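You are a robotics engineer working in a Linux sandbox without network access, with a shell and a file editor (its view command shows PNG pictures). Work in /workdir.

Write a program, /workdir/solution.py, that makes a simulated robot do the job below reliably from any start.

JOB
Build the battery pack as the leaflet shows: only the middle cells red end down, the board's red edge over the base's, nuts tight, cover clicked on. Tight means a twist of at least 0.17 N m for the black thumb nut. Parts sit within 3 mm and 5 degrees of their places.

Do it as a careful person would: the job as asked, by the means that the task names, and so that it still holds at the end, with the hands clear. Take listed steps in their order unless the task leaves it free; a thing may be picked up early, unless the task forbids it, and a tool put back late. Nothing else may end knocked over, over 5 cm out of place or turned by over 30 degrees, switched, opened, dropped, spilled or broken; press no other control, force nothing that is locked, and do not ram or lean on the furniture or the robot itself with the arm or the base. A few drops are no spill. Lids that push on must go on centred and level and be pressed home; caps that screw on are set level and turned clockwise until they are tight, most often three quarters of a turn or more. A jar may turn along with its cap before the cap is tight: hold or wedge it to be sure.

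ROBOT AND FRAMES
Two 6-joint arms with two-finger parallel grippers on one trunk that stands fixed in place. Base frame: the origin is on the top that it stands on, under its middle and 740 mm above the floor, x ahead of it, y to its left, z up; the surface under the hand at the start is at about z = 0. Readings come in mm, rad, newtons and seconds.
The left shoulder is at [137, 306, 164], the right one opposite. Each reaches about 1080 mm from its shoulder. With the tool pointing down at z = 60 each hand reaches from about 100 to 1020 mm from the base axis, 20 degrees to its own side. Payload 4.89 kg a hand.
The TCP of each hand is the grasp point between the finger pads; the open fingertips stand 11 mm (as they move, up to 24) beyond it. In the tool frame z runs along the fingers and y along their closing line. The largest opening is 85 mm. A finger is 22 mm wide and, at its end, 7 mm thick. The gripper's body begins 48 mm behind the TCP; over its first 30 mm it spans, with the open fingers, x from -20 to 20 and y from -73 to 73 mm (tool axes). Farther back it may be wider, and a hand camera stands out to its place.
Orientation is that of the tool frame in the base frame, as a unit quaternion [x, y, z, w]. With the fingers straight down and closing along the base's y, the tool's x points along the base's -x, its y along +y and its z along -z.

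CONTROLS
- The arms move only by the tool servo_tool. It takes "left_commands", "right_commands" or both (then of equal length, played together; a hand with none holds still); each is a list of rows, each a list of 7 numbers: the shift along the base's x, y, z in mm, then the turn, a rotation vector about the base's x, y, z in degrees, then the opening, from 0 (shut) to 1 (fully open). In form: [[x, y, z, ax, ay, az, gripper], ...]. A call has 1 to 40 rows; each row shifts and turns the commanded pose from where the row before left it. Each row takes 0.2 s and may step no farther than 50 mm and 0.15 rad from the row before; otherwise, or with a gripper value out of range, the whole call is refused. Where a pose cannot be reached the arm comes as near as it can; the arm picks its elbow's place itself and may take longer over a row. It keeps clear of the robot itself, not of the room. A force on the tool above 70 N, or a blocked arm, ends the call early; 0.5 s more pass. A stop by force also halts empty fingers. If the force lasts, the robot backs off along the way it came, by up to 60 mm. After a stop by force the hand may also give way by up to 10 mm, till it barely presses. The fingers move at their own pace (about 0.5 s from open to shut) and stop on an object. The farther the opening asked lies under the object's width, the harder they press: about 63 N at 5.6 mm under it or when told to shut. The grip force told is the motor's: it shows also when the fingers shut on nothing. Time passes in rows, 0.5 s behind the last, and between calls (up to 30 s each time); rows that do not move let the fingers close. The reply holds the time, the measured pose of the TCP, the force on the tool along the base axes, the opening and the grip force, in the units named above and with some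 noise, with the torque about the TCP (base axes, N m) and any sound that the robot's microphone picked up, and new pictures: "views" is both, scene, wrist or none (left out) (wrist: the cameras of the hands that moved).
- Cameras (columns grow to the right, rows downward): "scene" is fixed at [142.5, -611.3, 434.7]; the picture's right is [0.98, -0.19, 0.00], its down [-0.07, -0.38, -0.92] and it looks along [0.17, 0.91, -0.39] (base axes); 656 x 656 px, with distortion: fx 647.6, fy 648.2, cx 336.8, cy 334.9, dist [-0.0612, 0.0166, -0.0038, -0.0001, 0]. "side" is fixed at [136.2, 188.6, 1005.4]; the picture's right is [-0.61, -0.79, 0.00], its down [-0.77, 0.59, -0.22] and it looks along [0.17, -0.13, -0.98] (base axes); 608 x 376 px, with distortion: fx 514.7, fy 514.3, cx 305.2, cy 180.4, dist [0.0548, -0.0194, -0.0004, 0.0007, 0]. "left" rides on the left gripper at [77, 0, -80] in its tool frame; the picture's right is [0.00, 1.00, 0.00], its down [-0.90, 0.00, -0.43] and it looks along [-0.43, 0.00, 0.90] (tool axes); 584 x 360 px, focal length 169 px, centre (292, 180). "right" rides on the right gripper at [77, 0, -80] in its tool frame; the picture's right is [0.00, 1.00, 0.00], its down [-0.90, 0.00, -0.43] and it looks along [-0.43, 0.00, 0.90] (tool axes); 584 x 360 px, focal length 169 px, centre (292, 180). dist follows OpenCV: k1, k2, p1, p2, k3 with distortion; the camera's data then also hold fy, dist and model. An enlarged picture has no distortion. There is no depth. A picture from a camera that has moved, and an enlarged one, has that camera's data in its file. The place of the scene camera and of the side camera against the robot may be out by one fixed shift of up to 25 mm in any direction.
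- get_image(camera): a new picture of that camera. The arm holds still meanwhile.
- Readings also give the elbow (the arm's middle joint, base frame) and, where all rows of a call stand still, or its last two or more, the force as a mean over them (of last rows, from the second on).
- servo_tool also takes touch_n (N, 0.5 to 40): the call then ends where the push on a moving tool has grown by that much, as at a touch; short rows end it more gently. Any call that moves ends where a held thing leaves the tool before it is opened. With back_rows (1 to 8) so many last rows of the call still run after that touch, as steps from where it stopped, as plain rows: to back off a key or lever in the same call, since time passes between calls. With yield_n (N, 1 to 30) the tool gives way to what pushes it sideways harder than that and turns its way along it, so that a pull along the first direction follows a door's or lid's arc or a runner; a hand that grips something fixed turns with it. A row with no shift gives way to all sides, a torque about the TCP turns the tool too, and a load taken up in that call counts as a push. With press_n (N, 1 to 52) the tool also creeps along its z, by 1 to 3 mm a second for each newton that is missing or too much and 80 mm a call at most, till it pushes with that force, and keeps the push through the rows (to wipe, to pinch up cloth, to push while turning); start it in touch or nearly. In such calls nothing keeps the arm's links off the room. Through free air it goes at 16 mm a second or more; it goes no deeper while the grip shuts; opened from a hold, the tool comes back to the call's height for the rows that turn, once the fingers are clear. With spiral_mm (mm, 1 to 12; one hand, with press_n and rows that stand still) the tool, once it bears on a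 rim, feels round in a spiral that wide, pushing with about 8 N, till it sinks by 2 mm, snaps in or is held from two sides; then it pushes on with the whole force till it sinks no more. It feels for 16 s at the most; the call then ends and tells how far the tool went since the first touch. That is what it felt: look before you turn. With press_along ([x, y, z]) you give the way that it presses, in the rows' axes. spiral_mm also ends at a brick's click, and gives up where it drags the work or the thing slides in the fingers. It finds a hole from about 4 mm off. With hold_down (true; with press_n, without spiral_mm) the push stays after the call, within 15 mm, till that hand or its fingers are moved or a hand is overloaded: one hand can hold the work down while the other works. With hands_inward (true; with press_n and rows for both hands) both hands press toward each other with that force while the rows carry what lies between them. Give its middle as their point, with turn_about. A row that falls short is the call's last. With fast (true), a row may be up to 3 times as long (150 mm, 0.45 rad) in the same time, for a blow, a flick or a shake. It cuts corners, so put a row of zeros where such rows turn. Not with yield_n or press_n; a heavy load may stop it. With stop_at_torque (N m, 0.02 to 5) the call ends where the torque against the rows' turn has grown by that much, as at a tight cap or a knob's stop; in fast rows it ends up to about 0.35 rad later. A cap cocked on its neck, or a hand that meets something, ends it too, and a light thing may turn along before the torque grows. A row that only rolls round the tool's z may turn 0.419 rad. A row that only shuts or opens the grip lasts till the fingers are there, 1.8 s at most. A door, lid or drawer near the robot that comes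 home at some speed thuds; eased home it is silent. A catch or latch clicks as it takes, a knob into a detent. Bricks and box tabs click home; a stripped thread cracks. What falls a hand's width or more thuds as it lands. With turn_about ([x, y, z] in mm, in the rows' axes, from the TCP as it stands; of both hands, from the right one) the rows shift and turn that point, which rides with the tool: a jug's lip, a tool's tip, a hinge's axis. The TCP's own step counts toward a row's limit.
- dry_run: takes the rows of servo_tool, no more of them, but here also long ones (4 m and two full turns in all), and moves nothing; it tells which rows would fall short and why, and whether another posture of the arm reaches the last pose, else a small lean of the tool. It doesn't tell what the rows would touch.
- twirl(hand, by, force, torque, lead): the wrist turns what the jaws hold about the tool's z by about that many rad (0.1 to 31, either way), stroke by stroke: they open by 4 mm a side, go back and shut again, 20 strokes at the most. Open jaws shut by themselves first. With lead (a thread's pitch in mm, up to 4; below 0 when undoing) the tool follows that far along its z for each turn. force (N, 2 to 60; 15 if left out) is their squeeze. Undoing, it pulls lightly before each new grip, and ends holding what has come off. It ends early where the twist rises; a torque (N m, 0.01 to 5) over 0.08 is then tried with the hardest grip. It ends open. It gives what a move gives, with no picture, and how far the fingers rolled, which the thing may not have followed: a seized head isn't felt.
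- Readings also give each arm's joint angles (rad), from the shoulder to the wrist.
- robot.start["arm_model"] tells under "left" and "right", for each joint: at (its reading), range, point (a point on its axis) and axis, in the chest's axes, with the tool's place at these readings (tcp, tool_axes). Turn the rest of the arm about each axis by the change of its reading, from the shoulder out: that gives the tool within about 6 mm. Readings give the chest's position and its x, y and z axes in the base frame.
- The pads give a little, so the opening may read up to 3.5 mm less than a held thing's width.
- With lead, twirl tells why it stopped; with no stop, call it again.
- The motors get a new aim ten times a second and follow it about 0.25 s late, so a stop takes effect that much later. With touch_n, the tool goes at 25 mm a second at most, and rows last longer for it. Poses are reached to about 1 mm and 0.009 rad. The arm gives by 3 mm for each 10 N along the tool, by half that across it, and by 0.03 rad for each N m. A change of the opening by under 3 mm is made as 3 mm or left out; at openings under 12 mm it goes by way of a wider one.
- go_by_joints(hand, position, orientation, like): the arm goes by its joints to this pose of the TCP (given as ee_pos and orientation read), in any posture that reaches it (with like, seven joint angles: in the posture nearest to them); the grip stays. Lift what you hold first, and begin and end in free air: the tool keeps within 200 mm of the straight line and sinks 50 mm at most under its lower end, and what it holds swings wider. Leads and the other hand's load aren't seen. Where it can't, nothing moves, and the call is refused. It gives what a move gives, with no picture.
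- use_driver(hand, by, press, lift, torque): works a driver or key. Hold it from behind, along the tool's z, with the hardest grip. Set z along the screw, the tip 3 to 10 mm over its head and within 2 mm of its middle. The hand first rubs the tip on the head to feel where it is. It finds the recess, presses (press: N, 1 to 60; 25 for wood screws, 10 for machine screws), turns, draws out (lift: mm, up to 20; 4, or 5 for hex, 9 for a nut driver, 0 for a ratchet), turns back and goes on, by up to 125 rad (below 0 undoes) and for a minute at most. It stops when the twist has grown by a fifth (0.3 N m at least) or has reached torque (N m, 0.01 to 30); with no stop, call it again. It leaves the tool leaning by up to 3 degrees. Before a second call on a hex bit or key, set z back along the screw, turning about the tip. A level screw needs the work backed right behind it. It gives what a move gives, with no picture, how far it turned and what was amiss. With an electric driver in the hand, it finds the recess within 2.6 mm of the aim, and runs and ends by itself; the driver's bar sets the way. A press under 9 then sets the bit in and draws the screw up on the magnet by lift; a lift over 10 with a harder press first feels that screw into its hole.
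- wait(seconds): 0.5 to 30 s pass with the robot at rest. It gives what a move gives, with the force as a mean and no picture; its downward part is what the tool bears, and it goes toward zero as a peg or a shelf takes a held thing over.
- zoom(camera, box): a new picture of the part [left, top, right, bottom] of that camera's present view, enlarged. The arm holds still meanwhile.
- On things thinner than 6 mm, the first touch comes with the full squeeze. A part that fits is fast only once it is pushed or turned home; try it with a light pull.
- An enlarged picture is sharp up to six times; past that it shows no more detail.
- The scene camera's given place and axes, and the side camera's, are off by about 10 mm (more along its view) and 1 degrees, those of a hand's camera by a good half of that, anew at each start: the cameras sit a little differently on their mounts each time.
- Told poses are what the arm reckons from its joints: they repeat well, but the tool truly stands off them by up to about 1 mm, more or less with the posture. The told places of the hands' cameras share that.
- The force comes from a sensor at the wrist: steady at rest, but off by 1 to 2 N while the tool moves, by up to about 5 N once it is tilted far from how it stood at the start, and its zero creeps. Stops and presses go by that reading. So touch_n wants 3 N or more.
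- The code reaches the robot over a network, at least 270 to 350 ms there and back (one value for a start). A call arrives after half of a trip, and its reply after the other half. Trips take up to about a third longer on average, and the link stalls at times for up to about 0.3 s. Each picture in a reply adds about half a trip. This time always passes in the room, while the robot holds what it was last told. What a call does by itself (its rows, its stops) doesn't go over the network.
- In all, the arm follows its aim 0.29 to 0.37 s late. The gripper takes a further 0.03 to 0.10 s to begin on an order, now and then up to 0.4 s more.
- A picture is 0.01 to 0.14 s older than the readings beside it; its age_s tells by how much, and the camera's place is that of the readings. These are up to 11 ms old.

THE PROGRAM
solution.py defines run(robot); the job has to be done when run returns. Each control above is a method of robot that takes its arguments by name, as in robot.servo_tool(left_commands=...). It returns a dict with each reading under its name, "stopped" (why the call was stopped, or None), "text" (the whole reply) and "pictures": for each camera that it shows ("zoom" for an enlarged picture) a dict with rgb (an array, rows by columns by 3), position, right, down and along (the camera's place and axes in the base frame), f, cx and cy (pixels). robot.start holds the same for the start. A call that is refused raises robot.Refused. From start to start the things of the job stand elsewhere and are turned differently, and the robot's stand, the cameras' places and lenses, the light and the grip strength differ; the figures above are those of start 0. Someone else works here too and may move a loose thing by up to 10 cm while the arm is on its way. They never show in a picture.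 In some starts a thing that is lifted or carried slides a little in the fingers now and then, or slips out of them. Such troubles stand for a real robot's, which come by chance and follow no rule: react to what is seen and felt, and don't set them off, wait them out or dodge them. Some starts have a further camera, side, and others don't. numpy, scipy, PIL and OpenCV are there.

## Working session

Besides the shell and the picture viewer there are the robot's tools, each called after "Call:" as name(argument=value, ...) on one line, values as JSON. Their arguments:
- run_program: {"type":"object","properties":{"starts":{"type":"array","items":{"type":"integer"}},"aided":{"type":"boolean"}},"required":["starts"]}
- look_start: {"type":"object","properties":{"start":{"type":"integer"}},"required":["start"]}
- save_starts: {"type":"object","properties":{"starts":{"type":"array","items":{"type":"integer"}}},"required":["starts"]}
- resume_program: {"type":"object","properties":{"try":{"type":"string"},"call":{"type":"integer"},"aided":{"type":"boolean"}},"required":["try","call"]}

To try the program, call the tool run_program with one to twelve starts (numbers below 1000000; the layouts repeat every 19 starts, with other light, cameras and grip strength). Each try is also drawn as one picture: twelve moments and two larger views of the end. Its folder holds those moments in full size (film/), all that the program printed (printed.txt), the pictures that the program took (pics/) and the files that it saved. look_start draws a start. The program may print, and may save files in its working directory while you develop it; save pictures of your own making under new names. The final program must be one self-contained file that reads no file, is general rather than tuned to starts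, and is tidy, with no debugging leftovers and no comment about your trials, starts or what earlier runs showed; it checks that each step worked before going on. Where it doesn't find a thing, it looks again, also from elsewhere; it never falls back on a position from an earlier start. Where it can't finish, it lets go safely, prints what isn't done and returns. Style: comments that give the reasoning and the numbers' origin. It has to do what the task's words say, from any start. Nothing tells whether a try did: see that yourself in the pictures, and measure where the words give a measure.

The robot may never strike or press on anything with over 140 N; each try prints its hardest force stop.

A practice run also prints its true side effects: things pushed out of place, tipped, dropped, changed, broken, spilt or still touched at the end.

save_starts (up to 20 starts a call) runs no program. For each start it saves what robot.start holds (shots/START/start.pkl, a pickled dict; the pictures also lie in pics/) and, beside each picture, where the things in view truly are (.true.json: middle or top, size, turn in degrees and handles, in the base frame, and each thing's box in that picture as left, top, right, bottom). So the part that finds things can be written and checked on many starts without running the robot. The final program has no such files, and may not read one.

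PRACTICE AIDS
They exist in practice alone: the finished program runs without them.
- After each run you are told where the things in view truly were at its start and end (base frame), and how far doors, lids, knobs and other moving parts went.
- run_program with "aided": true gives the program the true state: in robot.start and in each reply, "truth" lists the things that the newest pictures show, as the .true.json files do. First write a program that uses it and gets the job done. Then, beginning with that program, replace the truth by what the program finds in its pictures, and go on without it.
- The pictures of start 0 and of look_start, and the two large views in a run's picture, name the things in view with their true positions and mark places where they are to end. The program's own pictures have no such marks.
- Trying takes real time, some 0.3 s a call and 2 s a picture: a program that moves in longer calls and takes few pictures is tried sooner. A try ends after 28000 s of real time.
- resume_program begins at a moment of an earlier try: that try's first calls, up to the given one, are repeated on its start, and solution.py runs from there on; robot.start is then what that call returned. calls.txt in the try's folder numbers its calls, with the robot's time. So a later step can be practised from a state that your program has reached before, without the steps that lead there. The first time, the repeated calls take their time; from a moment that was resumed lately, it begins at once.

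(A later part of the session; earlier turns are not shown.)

```bash
cd /workdir && sed -n 1,162p src/i_work.py; sed -n 238,334p src/i_work.py
```

```text
# ---------------------------------------------------------------------------------------
# Moving about, looking and picking up
# ---------------------------------------------------------------------------------------

# Where each hand stops to look over the bench.
SURVEY = {"left": [(450, 460), (450, 330), (450, 190), (320, 210), (320, 380)],
          "right": [(450, 50), (450, -100), (450, -250), (450, -380), (310, -290), (310, -130), (310, 40),
                    (170, 240), (170, 90), (170, -50), (170, -200)]}
ELSEWHERE = (-35, 55), 75      # a second survey is shifted so, and turned by so many degrees
CLEAR_HEIGHT, SURVEY_HEIGHT, SEARCH_HEIGHT = 330, 270, 220
SURVEY_BOX = [110, 0, 475, 225]      # the part of the picture that the open fingers leave free
WIDE_ROUND = (30, 0), (-40, -90), (100, -90), (100, 90), (-40, 90)
CLOSE_ROUND = (-70, 110), (110, 150), (70, 0), (110, -150), (-70, -110)
HOVER = 55
PICK_MARGINS, RELEASE_MARGINS = (20, 12, 7), (10, 6, 3.5)


class Worker:
    """Works with one arm at a time; the other waits upright over its foot."""

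    def __init__(self, robot):
        self.robot, self.bench = robot, Bench()
        self.arms = [Arm(robot, "right"), Arm(robot, "left")]
        self.arm, self.parked = self.arms[1], []
        self.held, self.grasp, self.in_hand, self.held_width = None, None, None, 0
        self.picture = None      # the last close look
        self.landed_early = False
        self.lost = []           # parts that are no longer where they were seen

    # -- Moving

    def hub(self, arm, yaw=0.0):
        return pointing_down(HUB * [1, arm.sign, 1] + 420 * Z, yaw)

    def glide(self, arm, *corners):
        """Goes straight from corner to corner, where nothing stands; tells whether it could."""
        poses, q = [arm.pose], arm.q
        for corner in corners:
            line = arm.line(poses[-1], q, corner)
            if line is None or any(self.bench.arm_room(arm, angles, [self.held]) < -3 for _, angles in line):
                return False
            poses, q = poses + [T for T, _ in line], line[-1][1]
        if not arm.clear_of_robot(poses[1:]):
            return False
        arm.follow(poses[1:])
        return True

    def rise(self, arm, height):
        """Takes a hand up to a height. A stretched arm has to draw in for that."""
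        up, inward = max(0, height - arm.pose[2, 3]) * Z, (arm.points[0] - arm.pose[:3, 3]) * [1, 1, 0]
        if up[2] > 5 and not any(self.glide(arm, shift(*up + share * inward) @ arm.pose) for share in (0, 0.1, 0.2)):
            if arm is not self.arm or not self.travel(self.hub(arm)):
                raise Trouble(f"the {arm.side} hand can't rise")

    def park(self, arm):
        self.rise(arm, CLEAR_HEIGHT)
        upright = swing(arm.pose[:3, 2], -Z) @ arm.pose
        # Turned well inward, it has its shoulder behind the bench.
        for inward, yaw in itertools.product((65, 50), (yaw_of(upright) + pi, 0)):
            hub = self.hub(arm, yaw)
            rest = arm.forward(np.r_[np.radians([inward, 0, 25, 25, 90]), np.clip(arm.q[5], -2.5, 2.5)])[0]
            if self.glide(arm, hub, rest):
                self.parked.append(arm)
                return
        raise Trouble(f"the {arm.side} arm can't make way")

    def use(self, arm):
        for other in self.arms:
            if other is not arm and other not in self.parked:
                self.park(other)
        if arm in self.parked:
            if not self.glide(arm, self.hub(arm)):
                raise Trouble(f"the {arm.side} arm can't get to work")
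            self.parked.remove(arm)
        self.arm = arm

    def by_readiness(self):
        return sorted(self.arms, key=lambda arm: arm is not self.arm)

    def load(self):
        return None if self.held is None else apply(self.in_hand, self.held.kind.skin[::3])

    def travel(self, goal):
        """Takes the hand to a pose by a free way; tells whether there was one."""
        arm = self.arm
        way = self.bench.route(arm, arm.pose, arm.q, goal, self.load(), [self.held], self.held and arm.width)
        if way is None or not arm.clear_of_robot([T for T, _ in way]):
            return False
        arm.follow([T for T, _ in way])
        self.check_hold()
        return True

    # -- Looking

    def survey(self, aside=(0, 0), spin=0):
        """Pictures of the whole bench, from two sides."""
        pictures = []
        for arm in self.arms[::-1]:
            self.use(arm)
            self.rise(arm, CLEAR_HEIGHT)      # it may start from behind a leaflet
            self.glide(arm, placed(arm.pose, HUB * [1, arm.sign, 1] + CLEAR_HEIGHT * Z))
            arm.grip(FULL_OPENING)
            stops = np.array(SURVEY[arm.side]) + aside
            for yaw, some in ((spin, stops), (spin - 150 * arm.sign, stops[::-1])):
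                for x, y in some:
                    if self.glide(arm, pointing_down([x, y, SURVEY_HEIGHT], radians(yaw))):
                        pictures.append(zoom(arm, SURVEY_BOX))
            own = [picture for picture in pictures if picture.arm is arm]
            arm.cast = colour_cast(own) if len(own) > 4 else arm.cast
        return pictures

    def look_round(self, point, radius=None):
        """Pictures from five places: of the bench round a point, or close ones of a ball there."""
        pictures = []
        if point[1] * self.arm.sign < -250:
            self.use(self.by_readiness()[1])
        self.arm.opening = FULL_OPENING
        for offset in CLOSE_ROUND if radius else WIDE_ROUND:
            x, y = point[:2] + offset
            for yaw in (0, pi / 2, -pi / 2):
                if self.travel(pointing_down([np.clip(x, 170, 470), y, SEARCH_HEIGHT], yaw)):
                    pictures.append(zoom_on(self.arm, point + radius * np.r_[np.eye(3), -np.eye(3)]) if radius
                                    else zoom(self.arm, SURVEY_BOX))
                    break
        return pictures

    def lose(self, part, why, fallen=False):
        """Notes that a part has to be searched for, and gives the trouble to raise. It is
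        still given room where it was, as it may merely have been hard to see."""
        self.lost.append(part)
        part.doubted |= fallen
        return Trouble(f"the {part.kind.name} {why}")

    def accounted_for(self):
        return [part for part in self.bench.parts if part not in self.lost]

    def identify(self, part, pictures, caution):
        """The pose of a lost part, going by some wide pictures, or None.

        A part that someone has moved lies as usual. One that may lie anyhow is easily mistaken,
        so whatever resembles it gets a close look, and counts less where something stood before."""
        kind, known = part.kind, self.accounted_for()
        plain = find(pictures, kind, 1, known, caution)
        if kind not in HOLDS or plain and not part.doubted:
            return plain[0].pose if plain else None

        def candidates():
            yield from plain
            yield from sorted(suspects(pictures, kind, known + plain), key=self.bench.was_taken)[:4]
        least = min(1.75, least_merit(kind))      # from close by, little else resembles a nut
        best, pose = least + caution, None
        for candidate in candidates():
            blot = apply(candidate.pose, kind.blot)
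            merit, T = locate(self.look_round(blot, kind.radius + 10), kind, blot, known, True)
            note("suspect", kind.name, merit, T is not None and float(self.bench.was_taken(Part(kind, T))), candidate.pose, candidate.pose if T is None else T)
            merit -= 0.3 * (merit > best and self.bench.was_taken(Part(kind, T)))
            if merit > best and not any(other.kind is kind and other.overlaps(Part(kind, T)) for other in known):
                best, pose = merit, kind.settled(T)
            if best > least + 0.3:
                break
        return pose

                if line is None:
                    break
                way += line
            else:
                return way[1:]
        return None

    def pick_up(self, part, stance):
        """Takes a part that the hand hovers over, and lifts it. Tells whether it did: a close
        look may show that the part lies otherwise than thought, which calls for a new plan."""
        def missed(why, by_stance):      # after a search, a miss is put down to the stance as well
            arm.refused += [stance.tool] if by_stance or part.doubted else []
            return self.lose(part, why)
        arm, width = self.arm, stance.grasp.width
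        height = part.skin[:, 2].max() + 4 - apply(stance.tool, hand_skin(stance.opening, 7))[:, 2].min()
        moves = [-height * way_up(stance.tool)]
        if stance.aside.any():
            height, moves = 10, [-10 * Z, -stance.aside * [1, 1, 0], -stance.aside[2] * Z]
        # One look from where it hovers, and one just before the fingers go round the part.
        part.pose = stance.pose
        hidden = self.bench.hidden(part, stance) > 0.6
        for look in range(1 if hidden else 2):
            if not self.sight(part):
                raise missed("is not where it was", hidden)
            distance, angle = apart(stance.pose, part.pose)
            if angle > 0.2 or distance > max(3, stance.play):
                return False
            stance.pose = part.pose
            if look == 0 or apart(arm.pose, stance.above(height))[0] > 1.5:
                arm.settle(stance.above(height), 0.6)
        if not all(arm.feel(move, 6, 3) for move in moves):
            raise missed("is not free to be taken", True)
        arm.grip(width - 9)
        arm.send(arm.still(2))
        if not width - 4.5 < arm.width < width + 2:
            arm.grip(stance.opening)
            raise missed("is not between the fingers", False)
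        # The pads centre and square the part; the rest is as it was seen.
        planned, seen = inv(stance.grasp.T), inv(arm.pose) @ part.pose
        self.in_hand = shift(*apply(seen, stance.grasp.T[:3, 3]) * [1, 0, 1]) @ planned
        self.held, self.grasp, self.held_width = part, stance.grasp, arm.width
        note("gripped", part.kind.name, arm.width, 0, planned, seen)
        arm.follow([shift(*stance.aside + 4 * way_up(arm.pose)) @ arm.pose], 4)
        arm.follow([stance.above(HOVER)], 15)
        self.check_hold()
        return True

    def rake(self, part, start, end):
        """Draws a part along under the shut fingertips, which grip better than the bench does."""
        self.arm.settle(start.above(8), 0.8)
        self.arm.feel(-20 * Z, 3, 0.8)
        self.arm.feel(end.tool[:3, 3] - start.tool[:3, 3] - 0.5 * Z, 8, 2)
        raise self.lose(part, "had to be drawn out of a corner", True)

    def set_down(self, put):
        """Carries the held part to a place on the bench and lowers it by feel."""
        arm, part = self.arm, self.held
        if not self.travel(put.above(HOVER)):
            raise Trouble("no way to a free spot")
        self.sight_in_hand()
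        home = put.pose @ inv(self.in_hand)
        arm.settle(raised(home, HOVER - 15), 0.8)
        if arm.feel((6 + home[2, 3] - arm.pose[2, 3]) * Z, 5, 3):
            arm.feel(-12 * Z, 3, 0.7)
        self.check_hold()
        early, before = arm.pose[2, 3] > home[2, 3] + 5, self.landed_early
        self.landed_early = early and not before
        if self.landed_early:      # if that happens twice, the part is held otherwise than thought
            self.bench.blocked.append(part.middle)
            raise Trouble(f"something is in the way under the {part.kind.name}")
        self.let_go(put.opening)
        part.stopovers = [*part.stopovers[-2:], part.middle]
        if early or part.kind.askew(put.pose) or not self.sight(part):
            raise self.lose(part, "may not have stayed as it was put", True)

    def let_go(self, opening):
        """Opens the fingers and draws them up."""
        arm = self.arm
        self.held.pose, self.held = arm.pose @ self.in_hand, None
        arm.grip(opening)
        arm.follow([shift(*HOVER * way_up(arm.pose)) @ arm.pose], 10)

    def back_off(self):
        """After a trouble: draws the hand up, from under the trunk's plate first back."""
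        arm = self.arm
        for move in (0 * Z, *(45 * sign * unit(arm.pose[:3, 2] * [1, 1, 0]) for sign in (-1, 1))):
            points = apply(shift(*move) @ arm.pose, hand_skin(round(arm.width), 7))
            if min(solid.distance(points + rise * Z).min() for solid in ROBOT_BODY for rise in (20, 60)) > 2:
                arm.feel(move + 3 * Z, 15)
                arm.feel(max(0, min(70, 200 - arm.pose[2, 3])) * Z, 15, 5)
                break
        try:
            self.check_hold()
        except Trouble as trouble:
            print(f"Trouble: {trouble}.")
```

```bash
cd /workdir && cat src/j_job.py src/k_run.py
```

```text
# ---------------------------------------------------------------------------------------
# The job
# ---------------------------------------------------------------------------------------

class Step:
    """A part of the leaflet: its pose in the pack, how far over that it first engages, and
    the earlier step whose part has the holes for it."""

    def __init__(self, kind, place, entry, host=None):
        self.kind, self.place, self.entry, self.host = kind, place, entry, host
        # How far short it may stop and count as down; a nut's thread takes it the last 5 mm.
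        self.slack = 6.5 if kind is NUT else 2
        # From how far short it is well enough guided to be let go of and pressed home.
        self.tight = 0 if kind is NUT else entry - 1.2 if kind in PLUGS else min(entry - 3, 15)


def on_studs(kind, x, z):
    return Step(kind, shift(x, 0, z), STUD_TOP - z)


SOCKET_TOP = 92
LOWER_HOLDER, TOP_BOARD = on_studs(HOLDER, 0, 14), on_studs(BOARD, 0, 79)
# The leaflet's order. The two middle cells, at x = 0, go in upside down. Fuse and module share
# one picture; the fuse is first, as fingers that hold it would not pass the wider module.
STEPS = [LOWER_HOLDER,
         *(Step(CELL, shift(x, y, 14) if x else shift(x, y, 79) @ turn(Y * pi), 18, LOWER_HOLDER)
           for x, y in CELL_PLACES),
         *(on_studs(SPACER, x, 32) for x in STUDS),
         on_studs(HOLDER, 0, 61),
         TOP_BOARD,
         *(on_studs(NUT, x, 80.6) for x in STUDS),
         Step(FUSE, shift(16, 0, SOCKET_TOP), PIN_LENGTH, TOP_BOARD),
         Step(MODULE, shift(-16, 0, SOCKET_TOP), PIN_LENGTH, TOP_BOARD),
         Step(COVER, shift(z=6), 100)]
FIRM_PUSH = 50      # push fits take up to 45 N, and the sensor may be off by a few


def pack_kind(steps):
    """What the pack looks like after some steps."""
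    return stacked(tuple(steps)) if steps else BASE


@lru_cache(None)
def stacked(steps):
    shape = Shape().add(BASE.shape, np.eye(4))
    for step in steps:
        shape.add(step.kind.shape, step.place)
    spots, normals = shape.spots.transpose(1, 0, 2)
    shows = np.ones(len(spots), bool)
    for solid in shape.solids:
        shows &= ~solid.hides(spots + normals, spots + 1000 * (normals + 1.5 * Z))
    shape.spots, shape.colours = shape.spots[shows], shape.colours[shows]
    broad = [step.kind for step in steps if step.kind in (HOLDER, BOARD, COVER)]
    return Kind("pack", shape, [BASE, *broad][-1].paints, [UPRIGHT], [], 1)


class Builder(Worker):

    def __init__(self, robot):
        super().__init__(robot)
        self.pack, self.done = None, []      # done: the steps whose parts are on the pack
        self.tight = []                      # those whose nuts are tight

    def loose(self, kind):
        return [part for part in self.bench.parts if part.kind is kind and part is not self.pack]

    def accounted_for(self):
        built = [] if self.pack in self.lost else self.done
        return super().accounted_for() + [Part(step.kind, self.pack.pose @ step.place) for step in built]

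    def take_stock(self):
        """Finds all parts, and what else stands on the bench."""
        for arm in self.arms:
            if calibrate(arm) < 0.6:
                raise Trouble(f"the {arm.side} camera does not show its fingers clearly")

        def complete(pictures, caution=0.0):
            for kind, count in NEEDED.items():
                if len(self.loose(kind)) < count:
                    self.bench.parts += find(pictures, kind, count - len(self.loose(kind)), self.bench.parts, caution)
            note("have", len(self.bench.parts))
            return len(self.bench.parts) == sum(NEEDED.values())
        first = self.survey()
        if not complete(first):
            second = self.survey(*ELSEWHERE)
            if not complete(second):
                complete(first + second, -0.25)
        self.bench.set_relief(relief(first, self.bench.parts))
        if not self.loose(BASE):
            raise GiveUp("the base is nowhere to be seen")
        self.pack, = self.loose(BASE)

    def make_room(self, parts, goal, play):
        """Begins to set a loose part aside that keeps the hand from some parts or their goal."""
        def gap(other):
            points = [goal[:3, 3], *(part.middle for part in parts)]
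            return min(norm(other.middle - point) for point in points) - other.kind.radius

        def way_is_free(standing):
            planner = Planner(self, self.bench.with_parts(standing), parts, goal, play)
            return any(planner.leads_on(part, part, stops) for stops in (0, 1) for part in parts)

        def suits(place):      # what stands is not laid down
            kept = other.kind.tilt(place.pose) < 0.1 and abs(place.pose[2, 2]) > abs(other.pose[2, 2]) - 0.5
            return kept and way_is_free([*rest, place])
        for other in sorted(self.bench.parts, key=gap):
            rest = [part for part in self.bench.parts if part is not other]
            if other is not self.pack and other not in parts and gap(other) < 130 and way_is_free(rest):
                transfer = Planner(self, self.bench, [other], None, play, suits).begin()
                if transfer:
                    return transfer
        return None

    def begin_transfer(self, parts, goal, clear):
        """Brings a hand over the next part to be moved, by the least risky means that will do."""
        fallen = [part for part in parts if part.fallen]
        for play in (2.5, 0):
            transfer = (Planner(self, self.bench, parts, goal, play).begin(clear)
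                        or fallen and Rescuer(self, self.bench, fallen, None, play).begin()
                        or self.make_room(parts, goal, play))
            if transfer:
                return transfer
        transfer = Rescuer(self, self.bench, parts, None).begin() or Raker(self, self.bench, parts[:1], None).begin()
        if not transfer:
            raise self.lose(parts[0], "is out of reach as it seems to lie", True)
        return transfer

    def fetch(self, parts, goal, clear):
        """Takes one of some like parts in a grasp that fits a goal; gives the stance there."""
        for _ in range(8):
            part, pick, put, last = self.begin_transfer(parts, goal, clear)
            if not pick.grasp.width:
                self.rake(part, pick, put)
            elif self.pick_up(part, pick):
                if last:
                    return put
                self.set_down(put)
        raise Trouble(f"no firm hold on the {parts[0].kind.name}")

    def set_aside(self):
        """Frees the hand of what it holds, at an open place."""
        part, rescuer = self.held, Rescuer(self, self.bench, [self.held], None)
        for _, landing in rescuer.landings(self.grasp):
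            for put in rescuer.puts(part, self.grasp, landing):
                if rescuer.stands(self.arm, part, put) and self.travel(put.above(HOVER)):
                    return self.set_down(put)
        raise GiveUp(f"there is no place to set the {part.kind.name} down")

    def cramped(self, step, pose):
        """Whether the hands would lack room for a step, with the base at a pose."""
        number, parts = STEPS.index(step), self.loose(step.kind)
        later = {other.kind for other in STEPS[number:]} - {step.kind}
        waiting = [part for kind in later for part in self.loose(kind)]
        bench = self.bench.with_parts([Part(pack_kind(STEPS[:number]), pose), *waiting])
        planner, part = Planner(self, bench, parts, pose @ step.place), parts[0]
        # The keyed module can be taken only by the side that is up. A nut needs room to turn.
        grasps = [grasp for grasp in planner.grasps
                  if grasp.firm and (step.kind is not MODULE or (part.pose @ grasp.T)[2, 2] < -0.3)]
        fitting = (put for arm in self.by_readiness() for grasp in grasps
                   for put in planner.stances(part, None, grasp, False) if planner.stands(arm, part, put))
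        return next(itertools.islice(fitting, 15 if step.kind is NUT else 0, None), None) is None

    def place_base(self):
        """Shifts the base if it stands too near the trunk or otherwise awkwardly, keeping
        within the 5 cm and 30 degrees by which things may be displaced."""
        here = self.pack.pose
        outward = unit(here[:3, 3] * [1, 1, 0])
        # It may creep by a few millimetres while it is worked on.
        snags = [step for step in STEPS if self.loose(step.kind) and self.cramped(step, shift(*-4 * outward) @ here)]
        for way, twist in itertools.product((0, 45, -45, 90, -90) if snags else (), (0, 22, -22)):
            there = shift(*apply(turn(Z * radians(way)), 40 * outward)) @ here @ turn(Z * radians(twist))
            if self.bench.room(apply(there, BASE.skin), [self.pack]) > 8:
                if not any(self.cramped(step, shift(*-4 * outward) @ there)
                           for step in snags + STEPS if self.loose(step.kind)):
                    note("base to", way, twist, [STEPS.index(s) for s in snags])
                    return self.set_down(self.fetch([self.pack], there, HOVER))

    def view_pack(self, step, put):
        """Carries the part over its seat, and on the way looks at the pack."""
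        place = inv(self.pack.pose) @ put.pose
        clear = max(step.entry, self.pack.skin[:, 2].max() - apply(put.pose, step.kind.skin)[:, 2].min()) + 20
        over = put.above(clear)
        if step.kind in (HOLDER, BOARD, COVER):      # these would hide the pack
            back = shift(x=-125 if step.kind is COVER else -95)
            views = [over @ move for move in (back, shift(y=120), shift(y=-120), turn(Z * pi) @ back,
                                              turn(Z * pi / 2) @ back, turn(-Z * pi / 2) @ back)]
        else:                                        # a leaning hand has its camera low
            views = [raised(over, 110), over] if put.grasp.lean else [over, raised(over, 60)]
        if not any(self.travel(view) and self.sight(self.pack) for view in views):
            raise self.lose(self.pack, "is not where it was")
        put.pose = self.pack.pose @ place
        if step.host:      # it has up to a millimetre of play on the studs
            host = self.pack.pose @ step.host.place
            seen, share, _ = self.sight_on_pack(step.host, [0.7, 0.7, 0.4], [0.2, 0.2, 0.7])
            if share > 0.6:
                put.pose = seen @ inv(host) @ put.pose
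        if not self.travel(put.above(clear)):
            raise Trouble("no way to the pack")
        self.sight_in_hand()
        distance, angle = apart(self.in_hand, inv(self.grasp.T))
        if distance > 12 or angle > 0.2:
            raise Trouble(f"the {step.kind.name} has slid too far in the fingers")
        if step.kind in (SPACER, NUT):      # what is seen of the pack has play round the studs
            stud = shift(*put.pose[:2, 3], STUD_TOP)
            picture = zoom_on(self.arm, apply(stud, STUD.skin))
            seen, share = close_fit(picture, STUD, scanned(picture, STUD, stud, self.held.solids),
                                    [1, 1, 0.01], [0.01] * 3, 0.5, self.held.solids)
            note("stud", "", share, 0.0, stud, seen, picture, STUD)
            if share > 0.6 and apart(seen, stud)[0] < 2.5:
                put.pose = seen @ inv(stud) @ put.pose

    def sight_on_pack(self, step, shifts, degrees, highest=0):
        """Fits one of the pack's parts, which may stand so much too high, by itself to the last
        picture of the pack. Gives its pose, and the shares of its edges and paint that are seen."""
        others = Part(pack_kind([other for other in self.done if other is not step]), self.pack.pose).solids
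        results = []
        for rise in np.arange(0, highest + 1, 2.5):
            guess = raised(self.pack.pose @ step.place, rise)
            T, share = close_fit(self.picture, step.kind, guess, shifts, degrees, 1.5, others)
            results.append((T, share, paint_seen(self.picture, step.kind.shape, T, others)))
            if share > 0.8:
                break
        T, share, paint = max(results, key=lambda result: result[1] + result[2] / 2 - result[0][2, 3] / 100)
        note("on pack", step.kind.name, share, paint, self.pack.pose @ step.place, T, self.picture, step.kind)
        return T, share, paint

    def insert(self, step, put):
        """Lowers the held part by feel; gives how far it stays short of its place."""
        arm = self.arm
        home = put.pose @ inv(self.in_hand)

        def short():
            self.check_hold()
            return arm.pose[2, 3] - home[2, 3]
        arm.settle(raised(home, step.entry + 3))
        note("settled", step.kind.name, 0, 0, raised(home, step.entry + 3), arm.pose)
        for _ in range(3):
            # Slowly while it enters and as it comes home, faster in between.
            legs = [(height, pace) for height, pace in ((step.entry - 4, 0.8), (3, 3)) if 3 <= height < short() - 1]
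            for height, pace in legs if step.entry > 12 else []:
                if not arm.feel((height - short()) * Z, 4 + pace, pace):
                    break
            else:
                arm.feel((-4 - short()) * Z, 5, 0.8)
            note("down", short(), arm.force)
            before = short()
            if before > step.slack:
                arm.press(15, 3, spiral_mm=3)
                note("spiral", short(), arm.force)
            if not step.slack < short() < before - 1:
                break
        return short()

    def plug_in(self, step, put):
        """Starts the held plug in its socket; gives how far it stays short of its place.

        A socket grips the pins from its mouth on, so feeling round would drag the pack along.
        The hand pushes as hard as the pads bear, and tries with a light pull. The pictures
        are least sure along the line of sight, so further tries are to either side that way."""
        arm = self.arm
        for aside in (0, 0.8, -0.8, 1.6, -1.6):
            arm.settle(raised(put.pose @ shift(x=aside) @ inv(self.in_hand), step.entry + 3))
            idle = arm.force[2]
            arm.feel(-9 * Z, 5, 0.8)
            bottom = arm.press(24, 8)
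            self.check_hold()
            self.sight_in_hand()      # it may have slid in the pads rather than gone in
            short = self.held.pose[2, 3] - put.pose[2, 3]
            note("plug", aside, short, arm.force[2] - idle)
            if short < step.entry - 3.5:
                return short
            for _ in range(8):
                arm.nudge(1.3 * Z)
                note("pull", arm.force[2] - idle, arm.pose[2, 3] - bottom)
                if arm.force[2] < idle - 1.6:      # the pack weighs 6 N
                    arm.press(24, 6)
                    return min(short, step.tight)
                if arm.pose[2, 3] > bottom + 3:
                    break
        return np.inf

    def seat(self, step, put):
        """Carries the held part to the pack and puts it in; gives how far short it was felt to be."""
        arm = self.arm
        for _ in range(2):
            self.view_pack(step, put)
            idle = arm.force[2]
            short = self.plug_in(step, put) if step.kind in PLUGS else self.insert(step, put)
            if short <= max(step.slack, step.tight):
                return short
            height = arm.pose[2, 3]
            arm.feel(max(5, step.entry + 10 - short) * Z, 10)
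            arm.send(arm.still(3))
            if arm.force[2] < idle - 3:      # it is fast after all, and the pack has come up with it
                arm.feel((height - 2 - arm.pose[2, 3]) * Z, 10, 1.5)
                return short
        raise Trouble(f"the {step.kind.name} does not go in")

    def place(self, step):
        """Fetches a step's part and lets go of it in its seat; gives how far short it was felt to be."""
        if not self.loose(step.kind):      # till it is found, it counts as lying under the bench
            self.bench.parts.append(Part(step.kind, shift(HUB[0], 0, -200)))
            raise self.lose(self.bench.parts[-1], "has not been seen yet", True)
        # One that has fallen may lie in the way, so it is taken first.
        parts = [part for part in self.loose(step.kind) if part.fallen] or self.loose(step.kind)
        put = self.fetch(parts, self.pack.pose @ step.place, step.entry + 20)
        arm, part = self.arm, self.held
        arm.clicked = False
        try:
            short = self.seat(step, put)
        except Trouble:
            self.back_off()
            # What slips out right over its seat may drop into it; the next look at the pack will tell.
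            if part in self.lost and norm((part.middle - apply(put.pose, step.kind.middle))[:2]) < 5:
                self.lost.remove(part)
                self.add_to_pack(step, part)
            raise
        if step.kind is COVER:
            arm.press(FIRM_PUSH, 10)
        self.add_to_pack(step, part)
        if step.kind is NUT:      # the fingers stay round it
            self.held = None
        else:
            self.let_go(put.opening)
        return short

    def add_to_pack(self, step, part):
        self.bench.parts.remove(part)
        self.count_done([*self.done, step])

    def count_done(self, steps):
        self.done, self.pack.kind = steps, pack_kind(steps)

    def go_over(self, point, yaws, what):
        """Brings the hand, fingers down, to 35 mm over a point of the pack."""
        poses = sorted((pointing_down(point, yaw) for yaw in yaws), key=lambda T: angle_between(T, self.arm.pose))
        if not any(self.travel(raised(T, 35)) for T in poses):
            raise Trouble(f"no way to the {what}")

    def check_seat(self, step):
        """Looks whether a step's part is on the pack; gives how far it stands over its place."""
        here, spot, seen = self.arm.pose, (self.pack.pose @ step.place)[:3, 3] * [1, 1, 0], False
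        for view in (here, *(pointing_down(spot + SEARCH_HEIGHT * Z, yaw) for yaw in (0, pi / 2, -pi / 2))):
            if (view is here or self.travel(view)) and self.sight(self.pack):
                T, share, paint = self.sight_on_pack(step, [0.5, 0.5, 4], [1, 1, 1.5], max(step.tight, step.slack))
                if share > 0.45 and paint > 0.3 or step.kind in PLUGS and share > 0.3 and paint > 0.75:
                    return T[2, 3] - (self.pack.pose @ step.place)[2, 3]
                seen = True
        whole = self.done
        self.count_done(whole[:-1])
        if not seen and not self.sight(self.pack):      # with the part or without, it isn't here
            self.count_done(whole)
            raise self.lose(self.pack, "is not where it was")
        self.bench.parts.append(Part(step.kind, step.kind.rested(self.pack.pose @ step.place)))
        raise self.lose(self.bench.parts[-1], "is not on the pack", True)

    def tighten(self, step, height):
        """Screws a nut down from a height with the fingers, which may still be round it."""
        arm, seat = self.arm, self.pack.pose @ step.place
        level = np.r_[seat[:2, 3], SOCKET_TOP + 2 + fingertip(24)]
        if norm(arm.pose[:3, 3] - level) > 10:
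            arm.opening = NUT_OPENING
            self.go_over(level, np.arange(4) * pi / 2, "nut")
            arm.settle(placed(arm.pose, level + 15 * Z))
            if not arm.feel(-15 * Z, 5, 2):
                raise Trouble("the fingers met something by the nut")
        wrench = Wrench(arm, np.r_[arm.pose[:2, 3], level[2]])
        try:
            ends = wrench.roll_range(lambda hand: self.bench.room(hand, [self.pack]) > 5)
            wrench.run_down(*ends, height)
            wrench.make_tight(*ends, seat)
            self.tight.append(step)
        finally:
            arm.relax()
            arm.grip(NUT_OPENING)
        arm.follow([raised(arm.pose, HOVER)], 10)

    def press_home(self, step):
        """Presses a part home with the fingertips; gives how far it then stands over its place."""
        arm, seat = self.arm, self.pack.pose @ step.place
        arm.opening = 7 if step.kind is SPACER else 0      # round the stud
        tips = np.r_[seat[:2, 3], apply(seat, step.kind.skin)[:, 2].max() + fingertip(arm.opening)]
        # The fingertips lie along a plug, and between the rows of cells on a holder.
        along = yaw_of(self.pack.pose) + (pi / 2 if step.kind in PLUGS else 0)
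        self.go_over(tips, (along, along + pi), step.kind.name)
        arm.settle(raised(placed(arm.pose, tips), step.tight + 2), 0.6)
        arm.feel((tips[2] - 3 - arm.pose[2, 3]) * Z, 5, 0.8)
        note("on top", arm.pose[2, 3] - tips[2])
        short = arm.press(FIRM_PUSH, 8, seat[:3, 0] * (step.kind in PLUGS)) - tips[2]
        note("pressed", short)
        arm.follow([raised(arm.pose, HOVER)], 10)
        return short

    def attempt(self, step):
        fresh = step not in self.done
        short = self.place(step) if fresh else np.inf
        if step.kind is NUT:
            if step not in self.tight:
                self.tighten(step, THREAD if fresh else self.check_seat(step) - 0.3)
            if self.check_seat(step) > 3:
                self.tight.remove(step)
                raise Trouble("the nut is tight but not down")
        elif step.kind in (*PLUGS, COVER):      # these snap home
            self.check_seat(step)
            short = self.press_home(step)
            self.check_seat(step)
            if not self.arm.clicked and (step.kind is COVER or short > 0):
                raise Trouble(f"the {step.kind.name} does not snap home")
        elif max(short, self.check_seat(step)) > 2:
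            if self.press_home(step) > 2:
                raise Trouble(f"the {step.kind.name} does not go home")
            self.check_seat(step)

    def recover(self):
        """After a trouble: gets the hand up and empty, and finds what was lost."""
        self.back_off()
        if self.held:
            self.set_aside()
        self.search()

    def persist(self, action, *arguments):
        """Does something, and after a trouble looks again and does it anew."""
        for tries in range(10):
            try:
                if tries:
                    self.recover()
                return action(*arguments)
            except Trouble as trouble:
                note("TROUBLE", trouble)
                print(f"Trouble: {trouble}.")
        raise GiveUp("too many troubles in a row")

    def withdraw(self):
        """Ends with the hand empty, open and well above the bench."""
        try:
            self.back_off()
            if self.held:
                self.set_aside()
            self.rise(self.arm, SURVEY_HEIGHT)
            self.arm.grip(FULL_OPENING)
        except (Trouble, GiveUp, self.robot.Refused) as reason:
            print(f"The hand could not be cleared: {reason}.")


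def run(robot):
    builder, to_do = Builder(robot), list(STEPS)
    try:
        builder.persist(builder.take_stock)
        builder.persist(builder.place_base)
        while to_do:
            builder.persist(builder.attempt, to_do[0])
            to_do.pop(0)
        print("The pack is built.")
    except (GiveUp, robot.Refused) as reason:
        print(f"Stopped: {reason}. Not done: {', '.join(step.kind.name for step in to_do)}.")
    finally:
        builder.withdraw()
```

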